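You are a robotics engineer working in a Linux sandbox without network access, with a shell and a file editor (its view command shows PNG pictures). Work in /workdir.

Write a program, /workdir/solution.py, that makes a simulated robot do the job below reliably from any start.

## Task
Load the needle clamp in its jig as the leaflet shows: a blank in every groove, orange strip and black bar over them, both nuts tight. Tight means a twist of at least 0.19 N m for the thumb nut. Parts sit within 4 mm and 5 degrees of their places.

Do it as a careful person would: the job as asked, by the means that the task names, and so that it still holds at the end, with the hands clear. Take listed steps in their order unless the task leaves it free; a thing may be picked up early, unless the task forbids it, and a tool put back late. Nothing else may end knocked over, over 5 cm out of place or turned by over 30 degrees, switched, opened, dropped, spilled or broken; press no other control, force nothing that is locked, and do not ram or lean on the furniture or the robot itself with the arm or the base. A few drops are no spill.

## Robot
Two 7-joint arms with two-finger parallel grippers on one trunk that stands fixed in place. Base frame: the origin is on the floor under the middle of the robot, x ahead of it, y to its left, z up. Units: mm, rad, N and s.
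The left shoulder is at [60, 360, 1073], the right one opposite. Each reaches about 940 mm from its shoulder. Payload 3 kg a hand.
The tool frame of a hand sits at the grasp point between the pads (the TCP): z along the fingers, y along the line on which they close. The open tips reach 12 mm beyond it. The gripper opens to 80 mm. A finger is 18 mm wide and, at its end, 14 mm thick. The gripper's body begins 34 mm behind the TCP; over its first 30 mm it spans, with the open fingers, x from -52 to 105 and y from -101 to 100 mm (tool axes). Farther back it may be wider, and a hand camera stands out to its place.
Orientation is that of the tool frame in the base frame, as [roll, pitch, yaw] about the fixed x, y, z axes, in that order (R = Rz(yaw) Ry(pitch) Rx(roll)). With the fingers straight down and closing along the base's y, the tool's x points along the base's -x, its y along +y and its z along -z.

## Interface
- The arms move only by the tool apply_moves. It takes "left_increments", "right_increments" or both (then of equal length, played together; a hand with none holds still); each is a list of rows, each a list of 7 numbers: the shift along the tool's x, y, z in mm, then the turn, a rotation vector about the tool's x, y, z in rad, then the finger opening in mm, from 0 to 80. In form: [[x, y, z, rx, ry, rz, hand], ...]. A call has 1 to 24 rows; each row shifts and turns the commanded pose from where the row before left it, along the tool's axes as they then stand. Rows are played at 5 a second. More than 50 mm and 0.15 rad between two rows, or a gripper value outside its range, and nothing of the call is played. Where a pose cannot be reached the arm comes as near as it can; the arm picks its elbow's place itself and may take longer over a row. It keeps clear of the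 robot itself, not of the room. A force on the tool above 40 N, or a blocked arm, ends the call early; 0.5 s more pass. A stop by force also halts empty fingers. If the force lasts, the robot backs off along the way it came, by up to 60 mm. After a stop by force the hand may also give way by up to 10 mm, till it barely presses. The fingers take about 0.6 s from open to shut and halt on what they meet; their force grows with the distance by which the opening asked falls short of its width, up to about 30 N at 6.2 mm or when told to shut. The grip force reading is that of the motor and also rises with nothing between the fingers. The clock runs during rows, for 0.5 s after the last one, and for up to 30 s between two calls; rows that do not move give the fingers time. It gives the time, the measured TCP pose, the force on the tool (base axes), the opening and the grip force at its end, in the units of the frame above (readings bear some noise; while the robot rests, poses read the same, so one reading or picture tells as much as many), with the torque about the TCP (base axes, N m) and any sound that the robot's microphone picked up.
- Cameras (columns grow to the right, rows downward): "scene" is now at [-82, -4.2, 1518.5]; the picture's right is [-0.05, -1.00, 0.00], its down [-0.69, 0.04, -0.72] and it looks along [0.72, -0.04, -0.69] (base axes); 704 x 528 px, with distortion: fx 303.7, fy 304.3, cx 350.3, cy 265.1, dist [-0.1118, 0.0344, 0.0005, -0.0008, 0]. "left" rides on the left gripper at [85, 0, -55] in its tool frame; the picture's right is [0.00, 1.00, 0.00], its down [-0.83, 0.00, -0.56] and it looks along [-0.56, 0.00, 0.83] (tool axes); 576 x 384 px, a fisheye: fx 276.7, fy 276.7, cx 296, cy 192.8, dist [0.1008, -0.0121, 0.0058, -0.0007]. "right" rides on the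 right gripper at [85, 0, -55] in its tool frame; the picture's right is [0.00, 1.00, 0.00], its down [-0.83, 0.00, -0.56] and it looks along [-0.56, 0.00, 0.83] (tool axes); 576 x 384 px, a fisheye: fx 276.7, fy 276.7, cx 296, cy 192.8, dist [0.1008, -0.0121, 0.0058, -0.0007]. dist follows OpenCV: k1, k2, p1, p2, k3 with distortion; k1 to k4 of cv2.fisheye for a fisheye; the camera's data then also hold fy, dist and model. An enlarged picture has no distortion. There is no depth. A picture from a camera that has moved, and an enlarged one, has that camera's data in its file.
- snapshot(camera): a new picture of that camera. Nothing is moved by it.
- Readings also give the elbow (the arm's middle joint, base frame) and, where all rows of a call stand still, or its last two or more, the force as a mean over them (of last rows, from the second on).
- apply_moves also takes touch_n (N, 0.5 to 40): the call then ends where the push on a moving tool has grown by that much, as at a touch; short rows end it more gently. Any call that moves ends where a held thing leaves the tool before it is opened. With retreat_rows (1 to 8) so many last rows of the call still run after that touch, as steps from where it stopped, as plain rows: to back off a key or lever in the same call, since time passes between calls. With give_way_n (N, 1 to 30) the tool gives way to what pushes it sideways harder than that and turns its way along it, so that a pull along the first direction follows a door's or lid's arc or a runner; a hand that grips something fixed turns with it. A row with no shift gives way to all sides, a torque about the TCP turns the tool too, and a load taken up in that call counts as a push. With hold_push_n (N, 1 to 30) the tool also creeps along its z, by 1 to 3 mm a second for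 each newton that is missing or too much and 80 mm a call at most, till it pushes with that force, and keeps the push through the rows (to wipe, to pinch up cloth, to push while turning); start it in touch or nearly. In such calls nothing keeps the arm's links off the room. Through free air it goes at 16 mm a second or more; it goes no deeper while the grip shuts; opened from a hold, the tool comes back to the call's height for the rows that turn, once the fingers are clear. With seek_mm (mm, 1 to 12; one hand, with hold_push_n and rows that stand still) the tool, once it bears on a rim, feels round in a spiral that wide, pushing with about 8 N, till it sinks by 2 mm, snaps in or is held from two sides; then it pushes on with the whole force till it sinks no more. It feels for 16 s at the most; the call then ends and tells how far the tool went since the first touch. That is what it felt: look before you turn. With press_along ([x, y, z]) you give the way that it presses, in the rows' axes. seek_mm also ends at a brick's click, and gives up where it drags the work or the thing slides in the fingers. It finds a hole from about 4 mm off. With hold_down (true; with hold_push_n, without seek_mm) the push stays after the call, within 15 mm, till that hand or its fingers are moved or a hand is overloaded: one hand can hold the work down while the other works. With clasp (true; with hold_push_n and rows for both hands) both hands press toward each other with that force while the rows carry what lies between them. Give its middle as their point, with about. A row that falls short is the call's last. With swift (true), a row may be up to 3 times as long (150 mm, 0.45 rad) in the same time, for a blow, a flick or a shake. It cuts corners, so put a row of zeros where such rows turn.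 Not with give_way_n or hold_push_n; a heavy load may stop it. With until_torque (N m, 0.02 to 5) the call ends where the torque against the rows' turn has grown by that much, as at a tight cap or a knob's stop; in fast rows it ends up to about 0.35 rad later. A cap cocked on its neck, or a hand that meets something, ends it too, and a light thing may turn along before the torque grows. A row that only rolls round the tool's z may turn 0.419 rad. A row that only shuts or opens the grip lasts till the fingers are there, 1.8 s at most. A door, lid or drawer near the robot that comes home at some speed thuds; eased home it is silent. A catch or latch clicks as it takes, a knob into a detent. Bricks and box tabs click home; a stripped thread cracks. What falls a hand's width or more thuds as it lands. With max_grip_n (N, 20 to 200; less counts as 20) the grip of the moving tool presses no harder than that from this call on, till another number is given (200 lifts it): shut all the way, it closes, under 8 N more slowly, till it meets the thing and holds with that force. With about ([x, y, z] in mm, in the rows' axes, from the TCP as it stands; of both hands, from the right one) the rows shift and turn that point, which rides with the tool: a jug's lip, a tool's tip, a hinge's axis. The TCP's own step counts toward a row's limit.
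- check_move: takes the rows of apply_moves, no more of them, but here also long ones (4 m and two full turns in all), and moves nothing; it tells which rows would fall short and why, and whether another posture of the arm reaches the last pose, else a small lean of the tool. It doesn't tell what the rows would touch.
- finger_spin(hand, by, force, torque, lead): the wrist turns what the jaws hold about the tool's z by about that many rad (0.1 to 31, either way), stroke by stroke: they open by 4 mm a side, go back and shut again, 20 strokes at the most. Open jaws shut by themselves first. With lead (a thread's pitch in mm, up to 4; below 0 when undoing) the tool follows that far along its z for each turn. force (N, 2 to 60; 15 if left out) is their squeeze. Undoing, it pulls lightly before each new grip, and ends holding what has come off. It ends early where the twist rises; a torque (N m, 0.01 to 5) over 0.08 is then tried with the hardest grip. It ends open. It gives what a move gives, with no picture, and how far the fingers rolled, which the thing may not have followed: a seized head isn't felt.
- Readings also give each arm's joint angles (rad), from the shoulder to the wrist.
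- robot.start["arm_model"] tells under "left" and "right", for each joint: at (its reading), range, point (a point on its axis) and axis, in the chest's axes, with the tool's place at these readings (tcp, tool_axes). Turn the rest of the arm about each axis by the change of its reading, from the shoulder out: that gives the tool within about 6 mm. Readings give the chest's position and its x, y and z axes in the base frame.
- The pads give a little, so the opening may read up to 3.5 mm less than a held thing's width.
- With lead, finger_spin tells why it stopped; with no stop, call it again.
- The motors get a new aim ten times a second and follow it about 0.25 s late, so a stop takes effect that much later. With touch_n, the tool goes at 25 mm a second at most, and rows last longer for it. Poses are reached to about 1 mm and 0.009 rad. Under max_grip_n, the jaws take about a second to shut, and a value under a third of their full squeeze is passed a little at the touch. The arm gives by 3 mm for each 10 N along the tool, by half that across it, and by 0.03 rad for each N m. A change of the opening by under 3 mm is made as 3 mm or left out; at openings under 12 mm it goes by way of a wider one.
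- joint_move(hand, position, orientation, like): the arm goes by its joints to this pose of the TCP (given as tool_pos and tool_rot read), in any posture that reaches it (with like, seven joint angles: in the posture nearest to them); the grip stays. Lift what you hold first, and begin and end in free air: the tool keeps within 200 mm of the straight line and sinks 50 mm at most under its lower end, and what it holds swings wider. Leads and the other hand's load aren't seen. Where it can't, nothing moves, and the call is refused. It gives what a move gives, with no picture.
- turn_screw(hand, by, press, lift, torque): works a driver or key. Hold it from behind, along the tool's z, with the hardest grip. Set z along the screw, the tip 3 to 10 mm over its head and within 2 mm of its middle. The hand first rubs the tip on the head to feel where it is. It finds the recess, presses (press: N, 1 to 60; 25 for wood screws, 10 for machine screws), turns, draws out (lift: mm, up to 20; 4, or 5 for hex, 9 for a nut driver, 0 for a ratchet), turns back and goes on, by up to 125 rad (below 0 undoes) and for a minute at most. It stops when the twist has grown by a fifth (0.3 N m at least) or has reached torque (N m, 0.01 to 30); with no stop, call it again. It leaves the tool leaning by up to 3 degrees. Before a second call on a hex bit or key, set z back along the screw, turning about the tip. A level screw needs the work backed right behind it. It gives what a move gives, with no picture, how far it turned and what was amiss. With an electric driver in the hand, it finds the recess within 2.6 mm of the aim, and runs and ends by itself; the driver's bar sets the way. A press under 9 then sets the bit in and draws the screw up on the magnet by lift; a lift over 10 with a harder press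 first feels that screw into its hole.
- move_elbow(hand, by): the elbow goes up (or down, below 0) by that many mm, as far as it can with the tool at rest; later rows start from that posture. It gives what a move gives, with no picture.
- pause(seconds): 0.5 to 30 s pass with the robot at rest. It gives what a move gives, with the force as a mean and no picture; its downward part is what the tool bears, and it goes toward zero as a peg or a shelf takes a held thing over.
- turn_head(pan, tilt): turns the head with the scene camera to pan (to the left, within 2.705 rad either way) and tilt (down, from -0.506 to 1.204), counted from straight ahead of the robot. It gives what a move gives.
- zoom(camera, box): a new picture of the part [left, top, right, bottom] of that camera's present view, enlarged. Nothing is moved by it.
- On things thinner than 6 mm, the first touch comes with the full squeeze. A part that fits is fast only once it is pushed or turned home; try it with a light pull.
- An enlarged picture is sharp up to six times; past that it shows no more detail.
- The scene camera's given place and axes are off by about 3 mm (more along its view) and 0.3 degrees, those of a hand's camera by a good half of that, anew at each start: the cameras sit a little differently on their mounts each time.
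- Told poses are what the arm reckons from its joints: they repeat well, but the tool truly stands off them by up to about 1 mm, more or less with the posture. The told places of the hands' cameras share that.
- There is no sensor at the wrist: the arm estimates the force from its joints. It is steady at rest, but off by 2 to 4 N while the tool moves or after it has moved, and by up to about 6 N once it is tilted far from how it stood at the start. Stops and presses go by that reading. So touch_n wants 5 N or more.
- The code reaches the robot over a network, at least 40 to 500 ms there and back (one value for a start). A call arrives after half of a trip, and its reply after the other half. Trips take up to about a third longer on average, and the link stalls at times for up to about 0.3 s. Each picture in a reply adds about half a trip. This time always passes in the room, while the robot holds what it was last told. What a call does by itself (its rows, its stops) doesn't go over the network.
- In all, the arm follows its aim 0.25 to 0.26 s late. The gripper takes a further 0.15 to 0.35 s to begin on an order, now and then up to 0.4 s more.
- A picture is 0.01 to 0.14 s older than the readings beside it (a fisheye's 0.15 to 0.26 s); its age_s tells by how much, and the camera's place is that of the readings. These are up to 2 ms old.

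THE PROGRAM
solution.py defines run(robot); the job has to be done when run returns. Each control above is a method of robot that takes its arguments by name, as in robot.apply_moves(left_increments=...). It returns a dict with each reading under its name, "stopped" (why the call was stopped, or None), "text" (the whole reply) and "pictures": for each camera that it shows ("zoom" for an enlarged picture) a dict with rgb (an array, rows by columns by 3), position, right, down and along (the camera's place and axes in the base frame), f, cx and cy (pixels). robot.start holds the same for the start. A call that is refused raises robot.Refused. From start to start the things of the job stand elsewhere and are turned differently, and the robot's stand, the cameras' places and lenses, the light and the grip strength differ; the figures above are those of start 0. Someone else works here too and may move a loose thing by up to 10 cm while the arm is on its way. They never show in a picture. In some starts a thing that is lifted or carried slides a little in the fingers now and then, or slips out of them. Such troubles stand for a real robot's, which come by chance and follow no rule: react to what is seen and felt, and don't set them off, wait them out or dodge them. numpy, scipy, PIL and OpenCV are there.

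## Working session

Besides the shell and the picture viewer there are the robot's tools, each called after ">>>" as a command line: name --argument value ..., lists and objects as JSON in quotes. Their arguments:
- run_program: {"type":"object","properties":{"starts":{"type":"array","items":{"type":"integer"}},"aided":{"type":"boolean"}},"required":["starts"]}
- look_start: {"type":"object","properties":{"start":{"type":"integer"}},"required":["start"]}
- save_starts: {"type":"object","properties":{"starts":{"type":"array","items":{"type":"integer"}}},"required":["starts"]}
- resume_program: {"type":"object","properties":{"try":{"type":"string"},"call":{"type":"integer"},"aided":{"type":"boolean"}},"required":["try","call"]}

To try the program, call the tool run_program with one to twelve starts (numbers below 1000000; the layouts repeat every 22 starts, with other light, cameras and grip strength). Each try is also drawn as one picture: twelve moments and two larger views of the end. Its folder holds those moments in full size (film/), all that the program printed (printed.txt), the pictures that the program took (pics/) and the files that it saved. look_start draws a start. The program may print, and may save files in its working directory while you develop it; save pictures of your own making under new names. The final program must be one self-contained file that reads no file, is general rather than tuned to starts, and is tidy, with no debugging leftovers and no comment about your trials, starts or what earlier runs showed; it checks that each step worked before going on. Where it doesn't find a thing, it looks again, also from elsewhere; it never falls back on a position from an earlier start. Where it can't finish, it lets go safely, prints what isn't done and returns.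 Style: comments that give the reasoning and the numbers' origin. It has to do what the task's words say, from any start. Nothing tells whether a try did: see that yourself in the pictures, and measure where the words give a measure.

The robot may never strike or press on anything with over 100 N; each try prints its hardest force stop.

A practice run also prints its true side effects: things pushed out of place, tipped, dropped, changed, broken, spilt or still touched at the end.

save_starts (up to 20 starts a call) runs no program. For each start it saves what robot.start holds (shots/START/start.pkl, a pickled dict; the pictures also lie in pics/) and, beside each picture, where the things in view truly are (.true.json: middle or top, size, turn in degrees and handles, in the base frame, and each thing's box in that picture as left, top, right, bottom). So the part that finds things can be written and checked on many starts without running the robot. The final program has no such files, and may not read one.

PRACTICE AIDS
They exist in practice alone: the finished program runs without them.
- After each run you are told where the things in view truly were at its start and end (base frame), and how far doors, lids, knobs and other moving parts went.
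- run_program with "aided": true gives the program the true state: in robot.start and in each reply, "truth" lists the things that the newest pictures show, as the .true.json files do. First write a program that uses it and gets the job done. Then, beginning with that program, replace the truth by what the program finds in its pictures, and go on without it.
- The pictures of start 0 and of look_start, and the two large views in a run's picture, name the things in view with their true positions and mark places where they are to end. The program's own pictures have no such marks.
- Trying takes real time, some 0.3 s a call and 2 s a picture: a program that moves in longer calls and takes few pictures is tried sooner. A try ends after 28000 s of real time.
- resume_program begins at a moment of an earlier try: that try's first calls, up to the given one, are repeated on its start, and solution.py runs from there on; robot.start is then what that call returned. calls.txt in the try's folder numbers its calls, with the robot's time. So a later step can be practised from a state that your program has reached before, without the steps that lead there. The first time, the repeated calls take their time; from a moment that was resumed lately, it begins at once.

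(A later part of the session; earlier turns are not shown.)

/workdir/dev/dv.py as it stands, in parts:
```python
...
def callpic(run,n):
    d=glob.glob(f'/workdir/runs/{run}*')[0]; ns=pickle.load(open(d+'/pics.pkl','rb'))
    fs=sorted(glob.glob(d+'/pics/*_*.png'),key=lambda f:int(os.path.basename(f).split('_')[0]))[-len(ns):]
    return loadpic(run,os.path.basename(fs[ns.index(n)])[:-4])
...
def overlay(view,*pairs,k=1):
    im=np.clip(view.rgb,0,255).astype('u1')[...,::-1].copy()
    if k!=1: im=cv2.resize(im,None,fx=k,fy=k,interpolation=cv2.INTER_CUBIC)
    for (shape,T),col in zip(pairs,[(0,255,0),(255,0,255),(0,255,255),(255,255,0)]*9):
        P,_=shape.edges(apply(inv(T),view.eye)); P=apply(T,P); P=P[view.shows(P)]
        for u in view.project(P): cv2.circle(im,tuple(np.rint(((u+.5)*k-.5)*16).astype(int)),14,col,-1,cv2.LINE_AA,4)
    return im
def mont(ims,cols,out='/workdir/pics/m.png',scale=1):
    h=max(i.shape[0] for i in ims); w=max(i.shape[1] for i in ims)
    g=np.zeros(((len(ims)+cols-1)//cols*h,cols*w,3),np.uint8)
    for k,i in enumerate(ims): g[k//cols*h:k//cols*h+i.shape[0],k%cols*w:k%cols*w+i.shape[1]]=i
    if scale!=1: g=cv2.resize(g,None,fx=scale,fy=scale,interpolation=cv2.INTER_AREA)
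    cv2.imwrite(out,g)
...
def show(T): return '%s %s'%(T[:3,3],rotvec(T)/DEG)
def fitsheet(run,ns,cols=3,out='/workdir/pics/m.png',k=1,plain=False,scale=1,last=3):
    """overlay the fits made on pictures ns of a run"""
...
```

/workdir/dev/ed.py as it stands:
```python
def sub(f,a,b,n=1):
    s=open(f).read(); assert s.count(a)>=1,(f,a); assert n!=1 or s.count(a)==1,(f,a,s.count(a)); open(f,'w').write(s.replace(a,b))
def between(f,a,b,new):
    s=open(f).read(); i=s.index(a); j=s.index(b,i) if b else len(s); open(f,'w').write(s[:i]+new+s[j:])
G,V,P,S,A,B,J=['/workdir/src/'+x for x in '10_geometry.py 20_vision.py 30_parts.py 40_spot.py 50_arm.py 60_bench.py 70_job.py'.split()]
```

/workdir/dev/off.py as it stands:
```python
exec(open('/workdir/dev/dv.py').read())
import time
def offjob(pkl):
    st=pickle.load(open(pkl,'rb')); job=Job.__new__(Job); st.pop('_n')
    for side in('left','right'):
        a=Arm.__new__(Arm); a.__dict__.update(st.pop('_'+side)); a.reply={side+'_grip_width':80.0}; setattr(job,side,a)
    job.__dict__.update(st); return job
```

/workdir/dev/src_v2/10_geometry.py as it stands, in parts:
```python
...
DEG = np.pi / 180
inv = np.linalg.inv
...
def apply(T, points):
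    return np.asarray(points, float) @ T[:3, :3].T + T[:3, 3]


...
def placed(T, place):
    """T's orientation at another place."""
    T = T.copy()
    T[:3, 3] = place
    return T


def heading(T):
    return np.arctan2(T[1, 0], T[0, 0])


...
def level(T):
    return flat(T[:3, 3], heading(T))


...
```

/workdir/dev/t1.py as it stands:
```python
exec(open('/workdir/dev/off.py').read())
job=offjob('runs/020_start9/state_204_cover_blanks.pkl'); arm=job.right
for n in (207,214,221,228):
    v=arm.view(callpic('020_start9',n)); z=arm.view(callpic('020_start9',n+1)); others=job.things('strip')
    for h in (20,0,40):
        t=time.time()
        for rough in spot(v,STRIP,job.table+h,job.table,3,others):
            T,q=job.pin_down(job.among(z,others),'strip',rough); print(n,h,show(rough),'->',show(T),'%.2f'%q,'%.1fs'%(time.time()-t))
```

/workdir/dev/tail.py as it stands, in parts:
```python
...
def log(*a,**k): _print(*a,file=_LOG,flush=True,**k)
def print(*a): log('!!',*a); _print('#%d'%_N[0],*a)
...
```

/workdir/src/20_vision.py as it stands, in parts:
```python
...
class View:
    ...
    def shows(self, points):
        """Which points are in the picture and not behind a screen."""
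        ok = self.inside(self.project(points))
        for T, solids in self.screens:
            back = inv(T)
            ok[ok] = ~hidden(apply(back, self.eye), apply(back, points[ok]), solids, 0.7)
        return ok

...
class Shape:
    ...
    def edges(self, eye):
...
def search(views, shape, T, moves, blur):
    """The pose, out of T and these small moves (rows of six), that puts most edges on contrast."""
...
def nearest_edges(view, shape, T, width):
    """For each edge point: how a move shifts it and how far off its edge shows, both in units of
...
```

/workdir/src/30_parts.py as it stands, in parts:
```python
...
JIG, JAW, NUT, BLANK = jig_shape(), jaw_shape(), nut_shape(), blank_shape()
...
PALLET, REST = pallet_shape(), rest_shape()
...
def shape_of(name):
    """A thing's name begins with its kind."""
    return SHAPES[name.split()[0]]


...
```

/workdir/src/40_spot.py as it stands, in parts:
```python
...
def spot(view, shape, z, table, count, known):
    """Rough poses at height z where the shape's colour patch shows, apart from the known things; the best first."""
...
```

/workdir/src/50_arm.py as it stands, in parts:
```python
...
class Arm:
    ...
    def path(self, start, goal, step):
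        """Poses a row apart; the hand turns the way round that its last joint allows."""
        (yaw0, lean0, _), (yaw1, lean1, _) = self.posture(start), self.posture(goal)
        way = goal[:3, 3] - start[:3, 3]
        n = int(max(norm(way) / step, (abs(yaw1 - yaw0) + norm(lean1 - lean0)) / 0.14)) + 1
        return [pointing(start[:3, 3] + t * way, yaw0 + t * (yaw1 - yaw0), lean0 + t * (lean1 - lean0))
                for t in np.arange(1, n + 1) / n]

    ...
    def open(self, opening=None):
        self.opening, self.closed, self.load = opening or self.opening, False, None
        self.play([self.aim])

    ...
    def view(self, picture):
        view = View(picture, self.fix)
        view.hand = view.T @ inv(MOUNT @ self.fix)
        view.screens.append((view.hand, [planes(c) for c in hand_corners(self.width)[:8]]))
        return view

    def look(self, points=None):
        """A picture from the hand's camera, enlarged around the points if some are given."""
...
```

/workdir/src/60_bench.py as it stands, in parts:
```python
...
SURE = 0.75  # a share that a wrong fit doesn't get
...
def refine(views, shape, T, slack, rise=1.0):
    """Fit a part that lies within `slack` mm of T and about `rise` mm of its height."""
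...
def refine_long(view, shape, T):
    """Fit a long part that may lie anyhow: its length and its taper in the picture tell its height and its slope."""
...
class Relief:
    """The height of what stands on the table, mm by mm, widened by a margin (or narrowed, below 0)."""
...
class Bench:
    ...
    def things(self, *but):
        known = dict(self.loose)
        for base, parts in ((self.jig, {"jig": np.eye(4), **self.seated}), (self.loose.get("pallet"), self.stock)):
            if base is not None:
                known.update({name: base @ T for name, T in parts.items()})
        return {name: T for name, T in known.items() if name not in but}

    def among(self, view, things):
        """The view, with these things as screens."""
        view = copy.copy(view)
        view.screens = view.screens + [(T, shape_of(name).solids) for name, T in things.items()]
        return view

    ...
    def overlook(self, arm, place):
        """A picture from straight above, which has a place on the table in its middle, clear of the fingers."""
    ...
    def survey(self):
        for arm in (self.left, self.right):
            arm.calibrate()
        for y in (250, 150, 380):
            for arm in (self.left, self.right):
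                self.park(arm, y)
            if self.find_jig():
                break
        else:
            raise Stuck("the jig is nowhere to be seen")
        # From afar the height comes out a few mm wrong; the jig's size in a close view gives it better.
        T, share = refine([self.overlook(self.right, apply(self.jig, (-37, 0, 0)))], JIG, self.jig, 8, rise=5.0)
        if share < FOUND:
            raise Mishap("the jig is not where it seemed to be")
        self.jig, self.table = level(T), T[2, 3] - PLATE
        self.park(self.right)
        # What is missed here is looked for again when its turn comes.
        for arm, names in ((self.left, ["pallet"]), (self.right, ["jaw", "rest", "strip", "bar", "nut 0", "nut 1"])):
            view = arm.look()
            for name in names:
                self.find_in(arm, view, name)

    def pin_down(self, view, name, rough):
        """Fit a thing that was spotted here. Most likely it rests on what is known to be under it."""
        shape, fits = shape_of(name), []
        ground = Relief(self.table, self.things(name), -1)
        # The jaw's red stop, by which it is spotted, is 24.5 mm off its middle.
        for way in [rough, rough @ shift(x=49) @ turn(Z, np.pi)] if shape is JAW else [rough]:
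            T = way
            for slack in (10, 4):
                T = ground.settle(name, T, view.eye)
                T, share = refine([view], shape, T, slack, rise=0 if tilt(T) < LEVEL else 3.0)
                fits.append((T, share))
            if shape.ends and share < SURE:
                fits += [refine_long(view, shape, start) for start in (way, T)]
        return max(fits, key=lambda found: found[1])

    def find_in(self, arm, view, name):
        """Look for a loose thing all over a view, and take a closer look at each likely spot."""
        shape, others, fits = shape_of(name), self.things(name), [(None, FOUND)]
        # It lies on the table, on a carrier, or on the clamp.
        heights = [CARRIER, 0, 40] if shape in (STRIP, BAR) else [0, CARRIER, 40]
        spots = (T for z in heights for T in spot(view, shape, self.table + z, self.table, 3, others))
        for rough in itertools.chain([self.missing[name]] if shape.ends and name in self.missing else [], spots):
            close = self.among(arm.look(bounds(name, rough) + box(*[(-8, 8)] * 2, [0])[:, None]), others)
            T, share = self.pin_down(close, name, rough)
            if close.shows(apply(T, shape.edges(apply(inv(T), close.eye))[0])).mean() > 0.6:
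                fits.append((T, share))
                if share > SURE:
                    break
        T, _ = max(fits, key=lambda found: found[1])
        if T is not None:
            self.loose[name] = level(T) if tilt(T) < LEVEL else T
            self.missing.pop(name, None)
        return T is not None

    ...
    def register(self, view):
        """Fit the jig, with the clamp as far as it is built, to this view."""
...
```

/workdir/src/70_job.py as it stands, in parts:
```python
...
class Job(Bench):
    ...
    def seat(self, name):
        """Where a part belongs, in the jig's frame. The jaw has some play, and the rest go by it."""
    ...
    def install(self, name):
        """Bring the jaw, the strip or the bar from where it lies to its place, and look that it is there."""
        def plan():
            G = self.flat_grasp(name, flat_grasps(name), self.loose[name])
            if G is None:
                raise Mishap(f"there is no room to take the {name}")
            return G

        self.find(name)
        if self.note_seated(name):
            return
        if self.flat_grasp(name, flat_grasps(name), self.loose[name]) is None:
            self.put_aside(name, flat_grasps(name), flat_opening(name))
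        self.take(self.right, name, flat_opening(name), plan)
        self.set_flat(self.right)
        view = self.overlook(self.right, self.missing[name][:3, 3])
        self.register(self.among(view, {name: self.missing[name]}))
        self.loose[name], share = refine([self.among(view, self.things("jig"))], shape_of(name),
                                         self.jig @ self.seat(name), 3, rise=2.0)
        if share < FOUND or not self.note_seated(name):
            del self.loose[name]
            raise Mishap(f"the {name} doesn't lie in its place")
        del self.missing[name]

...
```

```bash
cd /workdir && sed -n 22,34p runs/024_start3/log.txt | cut -c1-200; grep -h "find_in ('rest'" runs/02[04]*/log.txt; cat > /tmp/a.py <<'EOF'
exec(open('/workdir/dev/off.py').read())
fitsheet('024_start3',[15,17,18],cols=3,last=2)
EOF
python /tmp/a.py
```

```text
   find_in ('jaw', 15, True, '[ 599.56 -355.29  739.92] [0.   0.   7.61]')
   fit REST [17] [ 738.15 -356.53  739.92] [ 0.05 -0.26 -1.42] q0.46 moved [-0.64 -0.08 -0.  ]
   fit REST [17] [ 738.15 -356.54  739.92] [ 0.05 -0.26 -1.42] q0.45 moved [-0. -0. -0.]
   fit REST [18] [ 749.53 -358.6   739.92] [-0.    0.09 -3.92] q0.19 moved [ 0.78  0.32 -0.  ]
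   fit REST [18] [ 749.33 -356.66  739.92] [-0.03 -0.   -1.52] q0.47 moved [ 0.17 -0.09  0.  ]
   fit REST [19] [ 746.59 -354.79  739.92] [ 0.1  -0.05 -8.18] q0.21 moved [-0.69  0.58  0.  ]
   fit REST [19] [ 750.26 -355.85  739.92] [ 0.04  0.04 -5.55] q0.24 moved [-0.22 -0.01  0.  ]
   find_in ('rest', 15, False, '')
   fit STRIP [20] [ 744.14 -365.8   739.77] [-0.08 -0.28 -1.55] q0.62 moved [-0.18 -0.25 -0.  ]
   fit STRIP [20] [ 744.14 -365.79  739.76] [-0.08 -0.28 -1.55] q0.62 moved [-0.99  0.01 -0.01]
   fit STRIP [20] [ 723.27 -356.91  760.63] [ 1.12 -0.07 -0.37] q0.94 moved [ 1.    0.66 -0.89]
   fit STRIP [20] [ 723.27 -356.92  760.63] [ 1.14 -0.07 -0.36] q0.94 moved [ 0.65  0.74 -0.85]
   find_in ('strip', 15, True, '[ 723.27 -356.91  760.63] [ 0.    0.   -0.37]')
   find_in ('rest', 15, False, '')
   find_in ('rest', 15, False, '')
   find_in ('rest', 15, False, '')
   find_in ('rest', 15, False, '')
   find_in ('rest', 15, False, '')
   find_in ('rest', 15, False, '')
   find_in ('rest', 15, False, '')
   find_in ('rest', 15, False, '')
   find_in ('rest', 15, False, '')
   find_in ('rest', 15, False, '')
   find_in ('rest', 16, False, '')
```

View /workdir/pics/m.png

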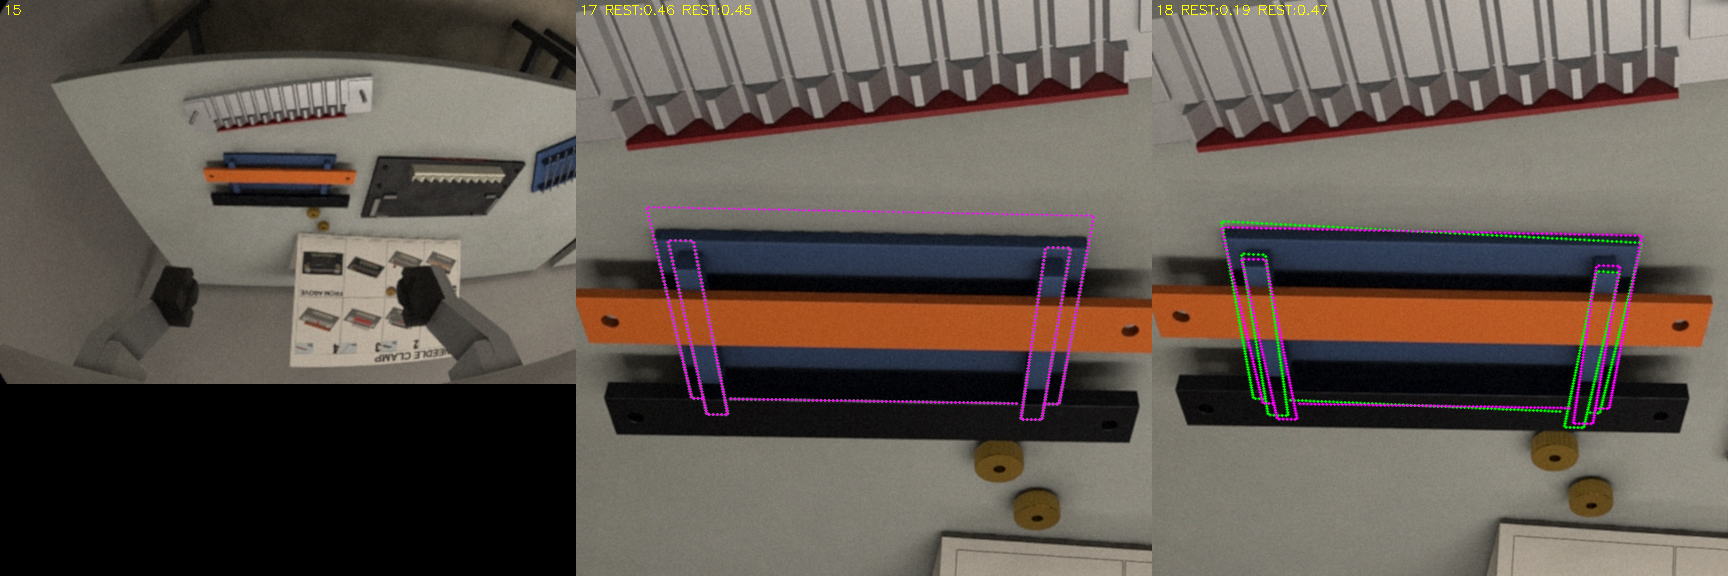

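```bash
cd /workdir && cat > /tmp/a.py <<'EOF'
exec(open('/workdir/dev/off.py').read())
import re
for d in sorted(glob.glob('runs/02[04]_*')):
    run=os.path.basename(d); L=open(d+'/log.txt').read()
    pk=sorted(glob.glob(d+'/state_*.pkl'))[0]; job=offjob(pk); arm=job.right
    n=int(re.search(r"find_in \('rest', (\d+)",L).group(1)); z=int(re.search(r"fit REST \[(\d+)",L).group(1))
    v=arm.view(callpic(run,n)); zv=arm.view(callpic(run,z)); others=job.things()
    if 'strip' not in others: print(run,'no strip'); continue
    mid=(others['strip'][:3,3]+others['bar'][:3,3])/2
    out=[]
    for h in (0,20,40):
        for rough in spot(v,REST,job.table+h,job.table,3,others):
            T,q=job.pin_down(job.among(zv,others),'rest',rough); c=job.among(zv,others)
            out.append('h%d rough %s -> %s %.2f shown %.2f'%(h,(rough[:3,3]-mid)[:2],(T[:3,3]-mid)[:2],q,c.shows(apply(T,REST.edges(apply(inv(T),c.eye))[0])).mean()))
    print(run,*out,sep='\n   ')
EOF
python /tmp/a.py
```

```text
020_start2
   h0 rough [-19.14   1.15] -> [-50.55   7.51] 0.38 shown 0.98
   h0 rough [-93.14   3.15] -> [-105.5    11.69] 0.24 shown 0.77
   h20 rough [-35.14  -0.85] -> [-25.64  -6.88] 0.44 shown 1.00
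   h40 rough [-59.14  -4.85] -> [-29.51  -8.04] 0.44 shown 0.97
020_start22
   h0 rough [-7.96 -1.19] -> [-30.18  -3.25] 0.46 shown 1.00
   h0 rough [-81.96   8.81] -> [-110.88   26.34] 0.15 shown 0.65
   h20 rough [-35.96   2.81] -> [-29.33  11.31] 0.40 shown 0.98
   h40 rough [-61.96   2.81] -> [-30.59  -3.29] 0.46 shown 1.00
020_start25
   h0 rough [-22.72  -1.1 ] -> [-65.35   7.89] 0.27 shown 0.96
   h20 rough [-36.72   0.9 ] -> [-20.1    5.94] 0.43 shown 0.99
   h40 rough [-54.72   2.9 ] -> [-25.57  -4.66] 0.18 shown 1.00
020_start3
   h0 rough [-21.42  -0.71] -> [-46.9   -4.31] 0.30 shown 0.99
   h20 rough [-35.42   1.29] -> [-25.73   9.01] 0.46 shown 1.00
   h40 rough [-55.42  -0.71] -> [-26.41  -5.01] 0.20 shown 1.00
020_start8
   h0 rough [-17.99  -0.89] -> [-46.65  -5.45] 0.34 shown 0.99
   h0 rough [-91.99  -2.89] -> [-121.57   -3.96] 0.20 shown 0.68
   h20 rough [-41.99  -2.89] -> [-54.76  -5.87] 0.34 shown 0.98
   h40 rough [-55.99   1.11] -> [-33.25   4.78] 0.19 shown 0.98
020_start9
   h0 rough [-19.89  -1.12] -> [-45.33   6.18] 0.30 shown 0.89
   h0 rough [-93.89   0.88] -> [-116.48    7.21] 0.25 shown 0.81
   h20 rough [-35.89  -1.12] -> [-44.67   6.6 ] 0.26 shown 0.96
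   h40 rough [-57.89  -1.12] -> [-35.66  -1.42] 0.16 shown 1.00
024_start25
   h0 rough [-23.46  -1.31] -> [-58.37   8.78] 0.19 shown 0.85
   h20 rough [-37.46   0.69] -> [-24.     4.51] 0.20 shown 1.00
   h40 rough [-57.46  -3.31] -> [-23.12   3.66] 0.17 shown 1.00
024_start26
   h0 rough [-16.25  -1.52] -> [-54.34  -6.89] 0.33 shown 1.00
   h0 rough [-90.25  -5.52] -> [-109.     -0.81] 0.25 shown 0.97
   h20 rough [-34.25  -1.52] -> [-30.93  10.73] 0.44 shown 1.00
   h40 rough [-58.25  -3.52] -> [-49.07   5.65] 0.30 shown 0.98
024_start3
   h0 rough [-20.87   0.13] -> [-47.56  -3.87] 0.30 shown 1.00
   h20 rough [-34.87   2.13] -> [-20.61  -3.34] 0.49 shown 0.96
   h40 rough [-54.87   0.13] -> [-31.11  -4.33] 0.20 shown 1.00
024_start8
   h0 rough [-19.36  -2.53] -> [-55.13  -5.71] 0.34 shown 0.99
   h0 rough [-93.36  -2.53] -> [-118.76   -4.12] 0.15 shown 0.97
   h20 rough [-33.36  -0.53] -> [-35.94   3.44] 0.21 shown 1.00
   h40 rough [-55.36  -0.53] -> [-33.11   5.42] 0.19 shown 1.00
024_start9
   h0 rough [-17.42  -1.16] -> [-49.15  -4.91] 0.44 shown 1.00
   h20 rough [-35.42  -1.16] -> [-48.48   7.34] 0.32 shown 1.00
   h40 rough [-57.42  -1.16] -> [-37.64  -1.36] 0.17 shown 1.00
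```

```bash
cd /workdir && cat > /tmp/e1.py <<'EOF'
exec(open('dev/ed.py').read())
between(B,'''        # What is missed here is looked for again when its turn comes.''','''    def pin_down''','''        # What is missed here is looked for again when its turn comes.
        self.find_in(self.left, self.left.look(), "pallet")
        view = self.right.look()
        for name in ("jaw", "strip", "bar", "nut 0", "nut 1"):
            self.find_in(self.right, view, name)
        if {"strip", "bar"} <= self.loose.keys():  # they hide much of their rest, but tell where it is
            x, y = (self.loose["strip"] + self.loose["bar"])[:2, 3] / 2
            self.missing["rest"] = placed(level(self.loose["strip"]), (x, y, self.table))
        self.find_in(self.right, view, "rest")

''')
sub(B,'''        ground = Relief(self.table, self.things(name), -1)
''','''        ground = Relief(self.table, {} if shape in (PALLET, REST) else self.things(name), -1)
''')
sub(B,'''        for rough in itertools.chain([self.missing[name]] if shape.ends and name in self.missing else [], spots):
''','''        last = [self.missing[name]] if name in self.missing and shape is not BLANK else []
        for rough in itertools.chain(last, spots):
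''')
EOF
python /tmp/e1.py; cat > /tmp/a.py <<'EOF'
exec(open('/workdir/dev/off.py').read())
import re
for d in sorted(glob.glob('runs/02[04]_*')):
    run=os.path.basename(d); L=open(d+'/log.txt').read()
    pk=sorted(glob.glob(d+'/state_*.pkl'))[0]; job=offjob(pk); arm=job.right
    n=int(re.search(r"find_in \('rest', (\d+)",L).group(1)); z=int(re.search(r"fit REST \[(\d+)",L).group(1))
    v=arm.view(callpic(run,n)); zv=arm.view(callpic(run,z)); others=job.things()
    mid=(others['strip'][:3,3]+others['bar'][:3,3])/2
    rough=placed(level(others['strip']),(*mid[:2],job.table))
    T,q=job.pin_down(job.among(zv,others),'rest',rough); c=job.among(zv,others)
    print(run,'-> %s %.1f %.2f shown %.2f'%((T[:3,3]-mid)[:2],(heading(T)-heading(rough))/DEG,q,c.shows(apply(T,REST.edges(apply(inv(T),c.eye))[0])).mean()))
print('seat checks from over the middle')
for run,pk,n,name in (('024_start3','state_196_cover_blanks',199,'strip'),('024_start26','state_208_install_bar',211,'bar'),('024_start26','state_243_install_bar',246,'bar'),('024_start25','state_213_install_bar',216,'bar')):
    job=offjob(f'runs/{run}/{pk}.pkl'); arm=job.right; view=arm.view(callpic(run,n))
    job.register(job.among(view,{name:job.missing[name]}))
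    T,q=refine([job.among(view,job.things('jig'))],shape_of(name),job.jig@job.seat(name),3,2.0)
    print(run,n,name,show(inv(job.jig@job.seat(name))@T),'%.2f'%q)
    T,q=job.pin_down(job.among(view,job.things()),name,job.missing[name]); print('    pin_down',show(inv(job.jig@job.seat(name))@T),'%.2f'%q)
    for h in (20,0,40):
        for rough in spot(view,shape_of(name),job.table+h,job.table,3,job.things()):
            T,q=job.pin_down(job.among(view,job.things()),name,rough); print('    spot',h,show(inv(job.jig@job.seat(name))@T),'%.2f'%q)
EOF
python /tmp/a.py; python dev/t1.py
```

```text
020_start2 -> [-5.53  0.57] -0.1 0.78 shown 0.45
020_start22 -> [-5.61  0.34] 0.1 0.81 shown 0.45
020_start25 -> [-4.51  0.2 ] -0.0 0.89 shown 0.45
020_start3 -> [-4.73  0.08] 0.1 0.85 shown 0.44
020_start8 -> [-5.06 -0.05] 0.1 0.82 shown 0.45
020_start9 -> [-5.13  0.2 ] 0.0 0.82 shown 0.45
024_start25 -> [-5.55 -0.02] -0.1 0.91 shown 0.45
024_start26 -> [-3.9   0.17] -1.0 0.84 shown 0.44
024_start3 -> [-4.28  0.83] -1.1 0.87 shown 0.45
024_start8 -> [-4.44  0.25] -0.0 0.84 shown 0.44
024_start9 -> [-4.83  0.05] -0.9 0.86 shown 0.44
seat checks from over the middle
024_start3 199 strip [-0.13 -1.05  0.94] [-0.02 -0.18  0.27] 0.79
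    pin_down [-0.45 -0.84 -0.16] [-0.04 -0.12  0.25] 0.83
    spot 20 [-0.4  -0.82 -0.18] [-0.04 -0.11  0.26] 0.85
    spot 0 [-0.5  -5.4   4.02] [-2.   -7.21  0.04] 0.10
    spot 0 [-4.26 93.98 22.96] [  0.63 -55.03   0.49] 0.10
    spot 40 [0.03 0.44 1.6 ] [-1.24 -7.88  0.12] 0.90
024_start26 211 bar [-1.51  1.97  3.59] [-0.24 -0.03 -0.19] 0.79
    pin_down [ 0.02  0.23 -0.3 ] [-0.14 -0.04 -0.11] 0.75
    spot 20 [-2.07  1.74  5.69] [-1.34 -0.1  -0.47] 0.68
    spot 20 [  -5.13 -123.19   12.05] [20.56 -1.48  2.03] 0.23
    spot 20 [ 36.87  -7.45 -22.86] [-11.59  32.56 -10.79] 0.62
    spot 0 [ -2.61 -43.53   7.21] [-1.74  0.31 -0.6 ] 0.10
    spot 0 [  -3.56 -129.22    5.81] [20.08  0.07  2.85] 0.27
    spot 40 [ 0.03  0.21 -0.3 ] [-0.14 -0.03 -0.11] 0.75
    spot 40 [  -3.99 -128.99    6.33] [20.19  0.26  2.63] 0.28
    spot 40 [ 35.02  -2.62 -18.82] [-13.2   34.11 -12.56] 0.50
024_start26 246 bar [-2.06 -0.    5.8 ] [-0.07  0.02 -0.16] 0.75
    pin_down [-2.1   0.51  5.86] [-0.45  0.26 -0.27] 0.75
    spot 20 [-2.11  1.2   5.84] [-0.91  0.51 -0.41] 0.71
    spot 20 [  -4.41 -127.64   10.01] [21.33  0.49  2.88] 0.28
    spot 0 [ -3.03 -57.9    8.53] [-1.58  0.76 -0.62] 0.17
    spot 0 [  -3.22 -129.71    5.18] [20.08 -0.41  2.87] 0.27
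    spot 40 [-2.1   0.55  5.86] [-0.47  0.29 -0.28] 0.72
    spot 40 [  -3.27 -128.61    7.8 ] [20.75 -0.51  3.28] 0.27
024_start25 216 bar [-1.49  1.71  2.78] [ 0.   -0.01 -0.24] 0.69
    pin_down [-0.34 -0.05 -0.3 ] [ 0.05  0.09 -0.16] 0.78
    spot 20 [-1.91  0.65  6.23] [-0.53 -8.48 -0.34] 0.48
    spot 20 [  14.92 -169.61  -29.49] [28.16  0.53 -4.06] 0.17
    spot 20 [ 40.71 -34.63 -62.3 ] [-16.76   3.04 -16.75] 0.40
    spot 0 [-1.84 -1.92  6.38] [ 0.69 -9.39 -0.08] 0.41
    spot 0 [  -8.54 -127.32   11.39] [20.7  -1.72 -0.29] 0.25
    spot 0 [ 18.21 -57.6   16.3 ] [-7.64 37.1  -7.51] 0.34
    spot 40 [-0.37 -0.01 -0.31] [ 0.03  0.06 -0.18] 0.78
    spot 40 [  -7.18 -142.44    2.35] [19.55 -2.04 -0.38] 0.20
    spot 40 [20.47  9.44 11.76] [-3.84 37.7  -3.81] 0.19
207 20 [816.5  -71.5  762.24] [ 0.  0. -2.] -> [808.33 -49.6  791.25] [ 0.78 -1.04  0.09] 0.81 2.7s
207 20 [818.5   64.5  762.24] [ 0.  0. -2.] -> [807.74  56.1  793.82] [2.4  2.12 0.53] 0.10 4.0s
207 0 [822.5  -87.5  742.24] [ 0.  0. -2.] -> [808.28 -48.25 791.37] [-0.03 -0.27 -0.19] 0.80 2.6s
207 0 [822.5   48.5  742.24] [0. 0. 2.] -> [808.63  29.37 791.01] [ 1.72 -3.16  0.44] 0.10 4.1s
207 40 [810.5  -51.5  782.24] [ 0.  0. -2.] -> [808.27 -48.15 791.4 ] [-0.08 -0.23 -0.21] 0.82 2.8s
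214 20 [816.5  -71.5  762.24] [ 0.  0. -2.] -> [808.32 -48.47 791.22] [ 0.01  1.08 -0.21] 0.87 2.6s
214 20 [818.5   64.5  762.24] [ 0.  0. -2.] -> [807.76  58.44 793.68] [2.06 3.19 0.52] 0.10 3.9s
214 0 [822.5  -87.5  742.24] [ 0.  0. -2.] -> [809.05 -49.83 789.01] [-0.33 -0.84 -0.29] 0.32 2.3s
214 0 [824.5   48.5  742.24] [ 0.  0. -2.] -> [808.45  35.38 791.22] [0.43 2.17 0.03] 0.10 3.8s
214 40 [810.5  -51.5  782.24] [ 0.  0. -2.] -> [808.29 -47.14 791.33] [-0.72  1.03 -0.41] 0.86 2.8s
221 20 [818.5  -25.5  762.24] [ 0.  0. -2.] -> [808.12 -47.08 791.77] [-0.69  1.27 -0.39] 0.88 2.7s
221 20 [ 816.5  -163.5   762.24] [ 0.  0. -2.] -> [ 806.6  -153.95  795.36] [-6.52 -4.83 -2.25] 0.10 4.0s
221 0 [824.5   -9.5  742.24] [ 0.  0. -2.] -> [808.12 -47.01 791.78] [-0.73  0.96 -0.4 ] 0.85 2.1s
221 0 [ 822.5  -147.5   742.24] [ 0.  0. -2.] -> [807.9  -90.3  799.25] [ 3.2  -3.13 -1.75] 0.14 3.0s
221 40 [812.5  -51.5  782.24] [ 0.  0. -2.] -> [808.12 -47.34 791.77] [-0.54  1.02 -0.35] 0.85 2.5s
228 20 [816.5  -71.5  762.24] [ 0.  0. -2.] -> [808.46 -48.42 791.56] [ 0.11  0.35 -0.15] 0.85 2.6s
228 20 [816.5   64.5  762.24] [0. 0. 2.] -> [808.82  35.84 791.24] [0.67 0.34 0.04] 0.10 4.1s
228 0 [824.5  -87.5  742.24] [ 0.  0. -2.] -> [808.72 -48.23 791.64] [ 0.21 -9.99 -0.13] 0.73 1.9s
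228 0 [822.5   48.5  742.24] [0. 0. 2.] -> [808.94  20.65 790.66] [-0.09  0.06 -0.18] 0.10 3.4s
228 40 [810.5  -51.5  782.24] [ 0.  0. -2.] -> [808.39 -47.24 791.66] [-0.56  1.11 -0.35] 0.90 2.7s
```

```bash
cd /workdir && cat > /tmp/e1.py <<'EOF'
exec(open('dev/ed.py').read())
sub(B,'''            if shape.ends and share < SURE:
                fits += [refine_long(view, shape, start) for start in (way, T)]
''','''            if shape.ends and share < SURE:
                # A pose that nothing known supports has to fit a tenth better to be believed.
                fits += [(T, share - 0.1) for T, share in (refine_long(view, shape, way), refine_long(view, shape, T))]
''')
sub(B,'''close.eye))[0])).mean() > 0.6:''','''close.eye))[0])).mean() > 1 / 3:''')
sub(J,'''        view = self.overlook(self.right, self.missing[name][:3, 3])
''','''        # With an end on a stud or a block it shows mm out of line, so it is fitted at the seat's height only.
        view = self.overlook(self.right, self.missing[name][:3, 3])
''')
sub(J,'''self.jig @ self.seat(name), 3, rise=2.0)''','''self.jig @ self.seat(name), 3, rise=0)''')
EOF
python /tmp/e1.py; cat > /tmp/a.py <<'EOF'
exec(open('/workdir/dev/off.py').read())
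import re
ims=[]
for run,pk,n,name in (('024_start3','state_196_cover_blanks',199,'strip'),('024_start26','state_208_install_bar',211,'bar'),('024_start26','state_243_install_bar',246,'bar'),('024_start25','state_213_install_bar',216,'bar'),('020_start9','state_204_cover_blanks',207,'strip')):
    job=offjob(f'runs/{run}/{pk}.pkl'); arm=job.right; view=arm.view(callpic(run,n))
    job.register(job.among(view,{name:job.missing[name]}))
    v=job.among(view,job.things('jig'))
    T,q=refine([v],shape_of(name),job.jig@job.seat(name),3,0)
    rows,gaps,merit,end=nearest_edges(v,shape_of(name),T,0.3); h=np.abs(gaps)<1
    print(run,n,name,show(inv(job.jig@job.seat(name))@T),'%.2f'%q,[(int((end==s).sum()),round(h[end==s].mean(),2)) for s in(-1,0,1)])
    ims.append(overlay(v,(shape_of(name),T),k=2)[200:560,130:1030])
    T,q=job.pin_down(job.among(view,job.things()),name,job.missing[name]); print('    pin_down',show(inv(job.jig@job.seat(name))@T),'%.2f'%q)
mont(ims,2)
EOF
python /tmp/a.py
```

```text
024_start3 199 strip [-0.43 -0.94 -0.  ] [-0.04 -0.1   0.26] 0.85 [(15, np.float64(1.0)), (343, np.float64(0.83)), (25, np.float64(0.92))]
    pin_down [-0.45 -0.84 -0.16] [-0.04 -0.12  0.25] 0.83
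024_start26 211 bar [-0.09  0.4   0.  ] [-0.14 -0.04 -0.12] 0.76 [(31, np.float64(0.81)), (327, np.float64(0.74)), (24, np.float64(0.92))]
    pin_down [ 0.02  0.23 -0.3 ] [-0.14 -0.04 -0.11] 0.75
024_start26 246 bar [-0.07 -1.51  0.  ] [-0.15 -0.21 -0.26] 0.18 [(25, np.float64(0.08)), (330, np.float64(0.7)), (26, np.float64(0.77))]
    pin_down [-2.1   0.51  5.86] [-0.45  0.26 -0.27] 0.65
024_start25 216 bar [-0.51  0.01  0.  ] [ 0.11  0.09 -0.12] 0.76 [(29, np.float64(0.83)), (354, np.float64(0.79)), (30, np.float64(0.93))]
    pin_down [-0.34 -0.05 -0.3 ] [ 0.05  0.09 -0.16] 0.78
020_start9 207 strip [ 5.31 -0.65  0.  ] [-0.01 -0.01 -0.33] 0.10 [(24, np.float64(0.12)), (345, np.float64(0.41)), (28, np.float64(0.0))]
    pin_down [ 0.62  3.16 27.08] [-0.13  0.65 -0.34] 0.75
```

View /workdir/pics/m.png

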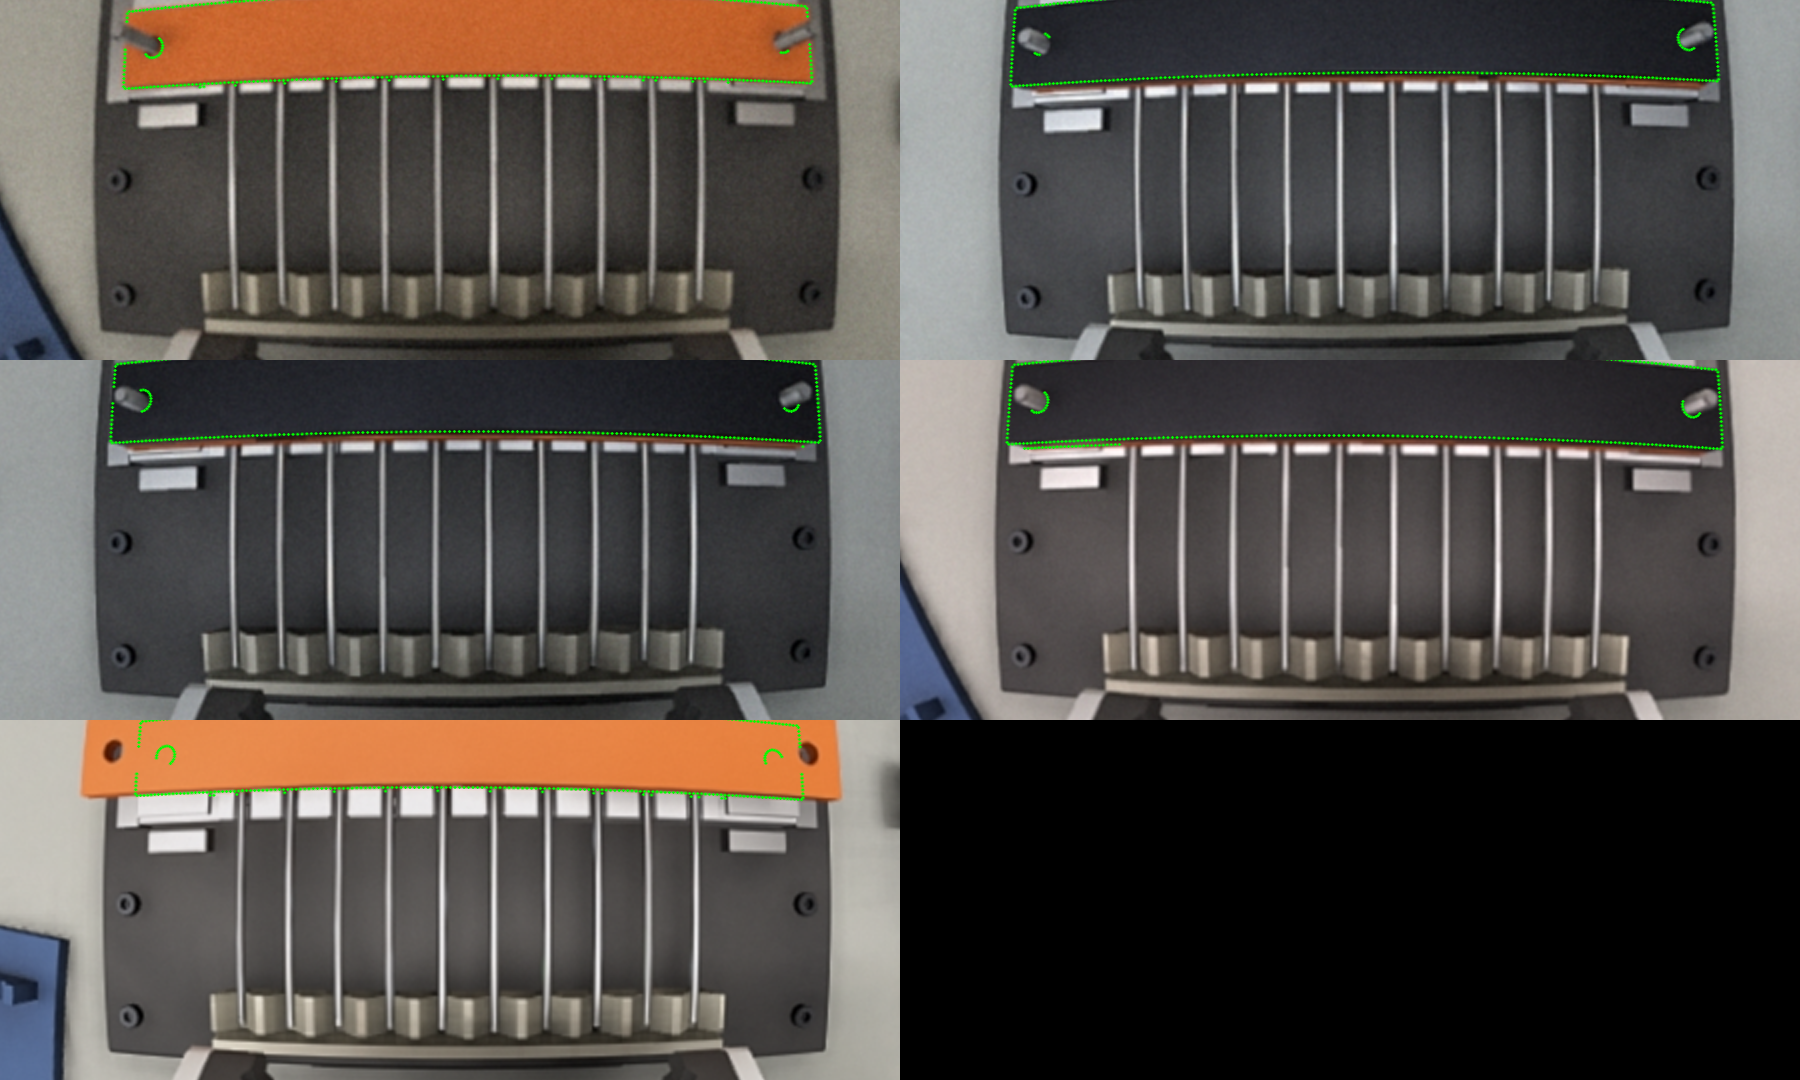

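```bash
cd /workdir && cat > /tmp/a.py <<'EOF'
exec(open('/workdir/dev/off.py').read())
ims=[]
for run,pk,n,name in (('024_start26','state_208_install_bar',211,'bar'),('024_start26','state_243_install_bar',246,'bar')):
    job=offjob(f'runs/{run}/{pk}.pkl'); arm=job.right; view=arm.view(callpic(run,n)); j0=job.jig
    job.register(job.among(view,{name:job.missing[name]})); print(show(j0),show(job.jig), [ (k,show(T)) for k,T in job.seated.items() if 'blank' not in k])
    v=job.among(view,job.things('jig'))
    T,q=refine([v],shape_of(name),job.jig@job.seat(name),3,0)
    im=overlay(v,(shape_of(name),T),k=8); im0=overlay(v,k=8)
    g=lambda i:np.clip((i/255.)**0.5*255,0,255).astype('u1')
    ims+= [g(i[700:1300,a:a+450]) for i in (im,im0) for a in (850,3500)]
mont(ims,4)
EOF
python /tmp/a.py
```

```text
[817.28 -50.18 751.62] [-0.04 -0.52  0.01] [817.36 -50.11 750.71] [-0.14 -0.32  0.04] [('jaw', '[-0.16  0.64  0.  ] [0.   0.   0.05]'), ('strip', '[-9.1   0.89 15.2 ] [ 0.    0.   -0.11]')]
[817.46 -50.09 752.02] [ 0.05 -0.59 -0.01] [817.31 -49.68 750.77] [-0.11 -0.35  0.02] [('jaw', '[-0.16  0.64  0.  ] [0.   0.   0.05]'), ('strip', '[-9.1   0.89 15.2 ] [ 0.    0.   -0.11]')]
```

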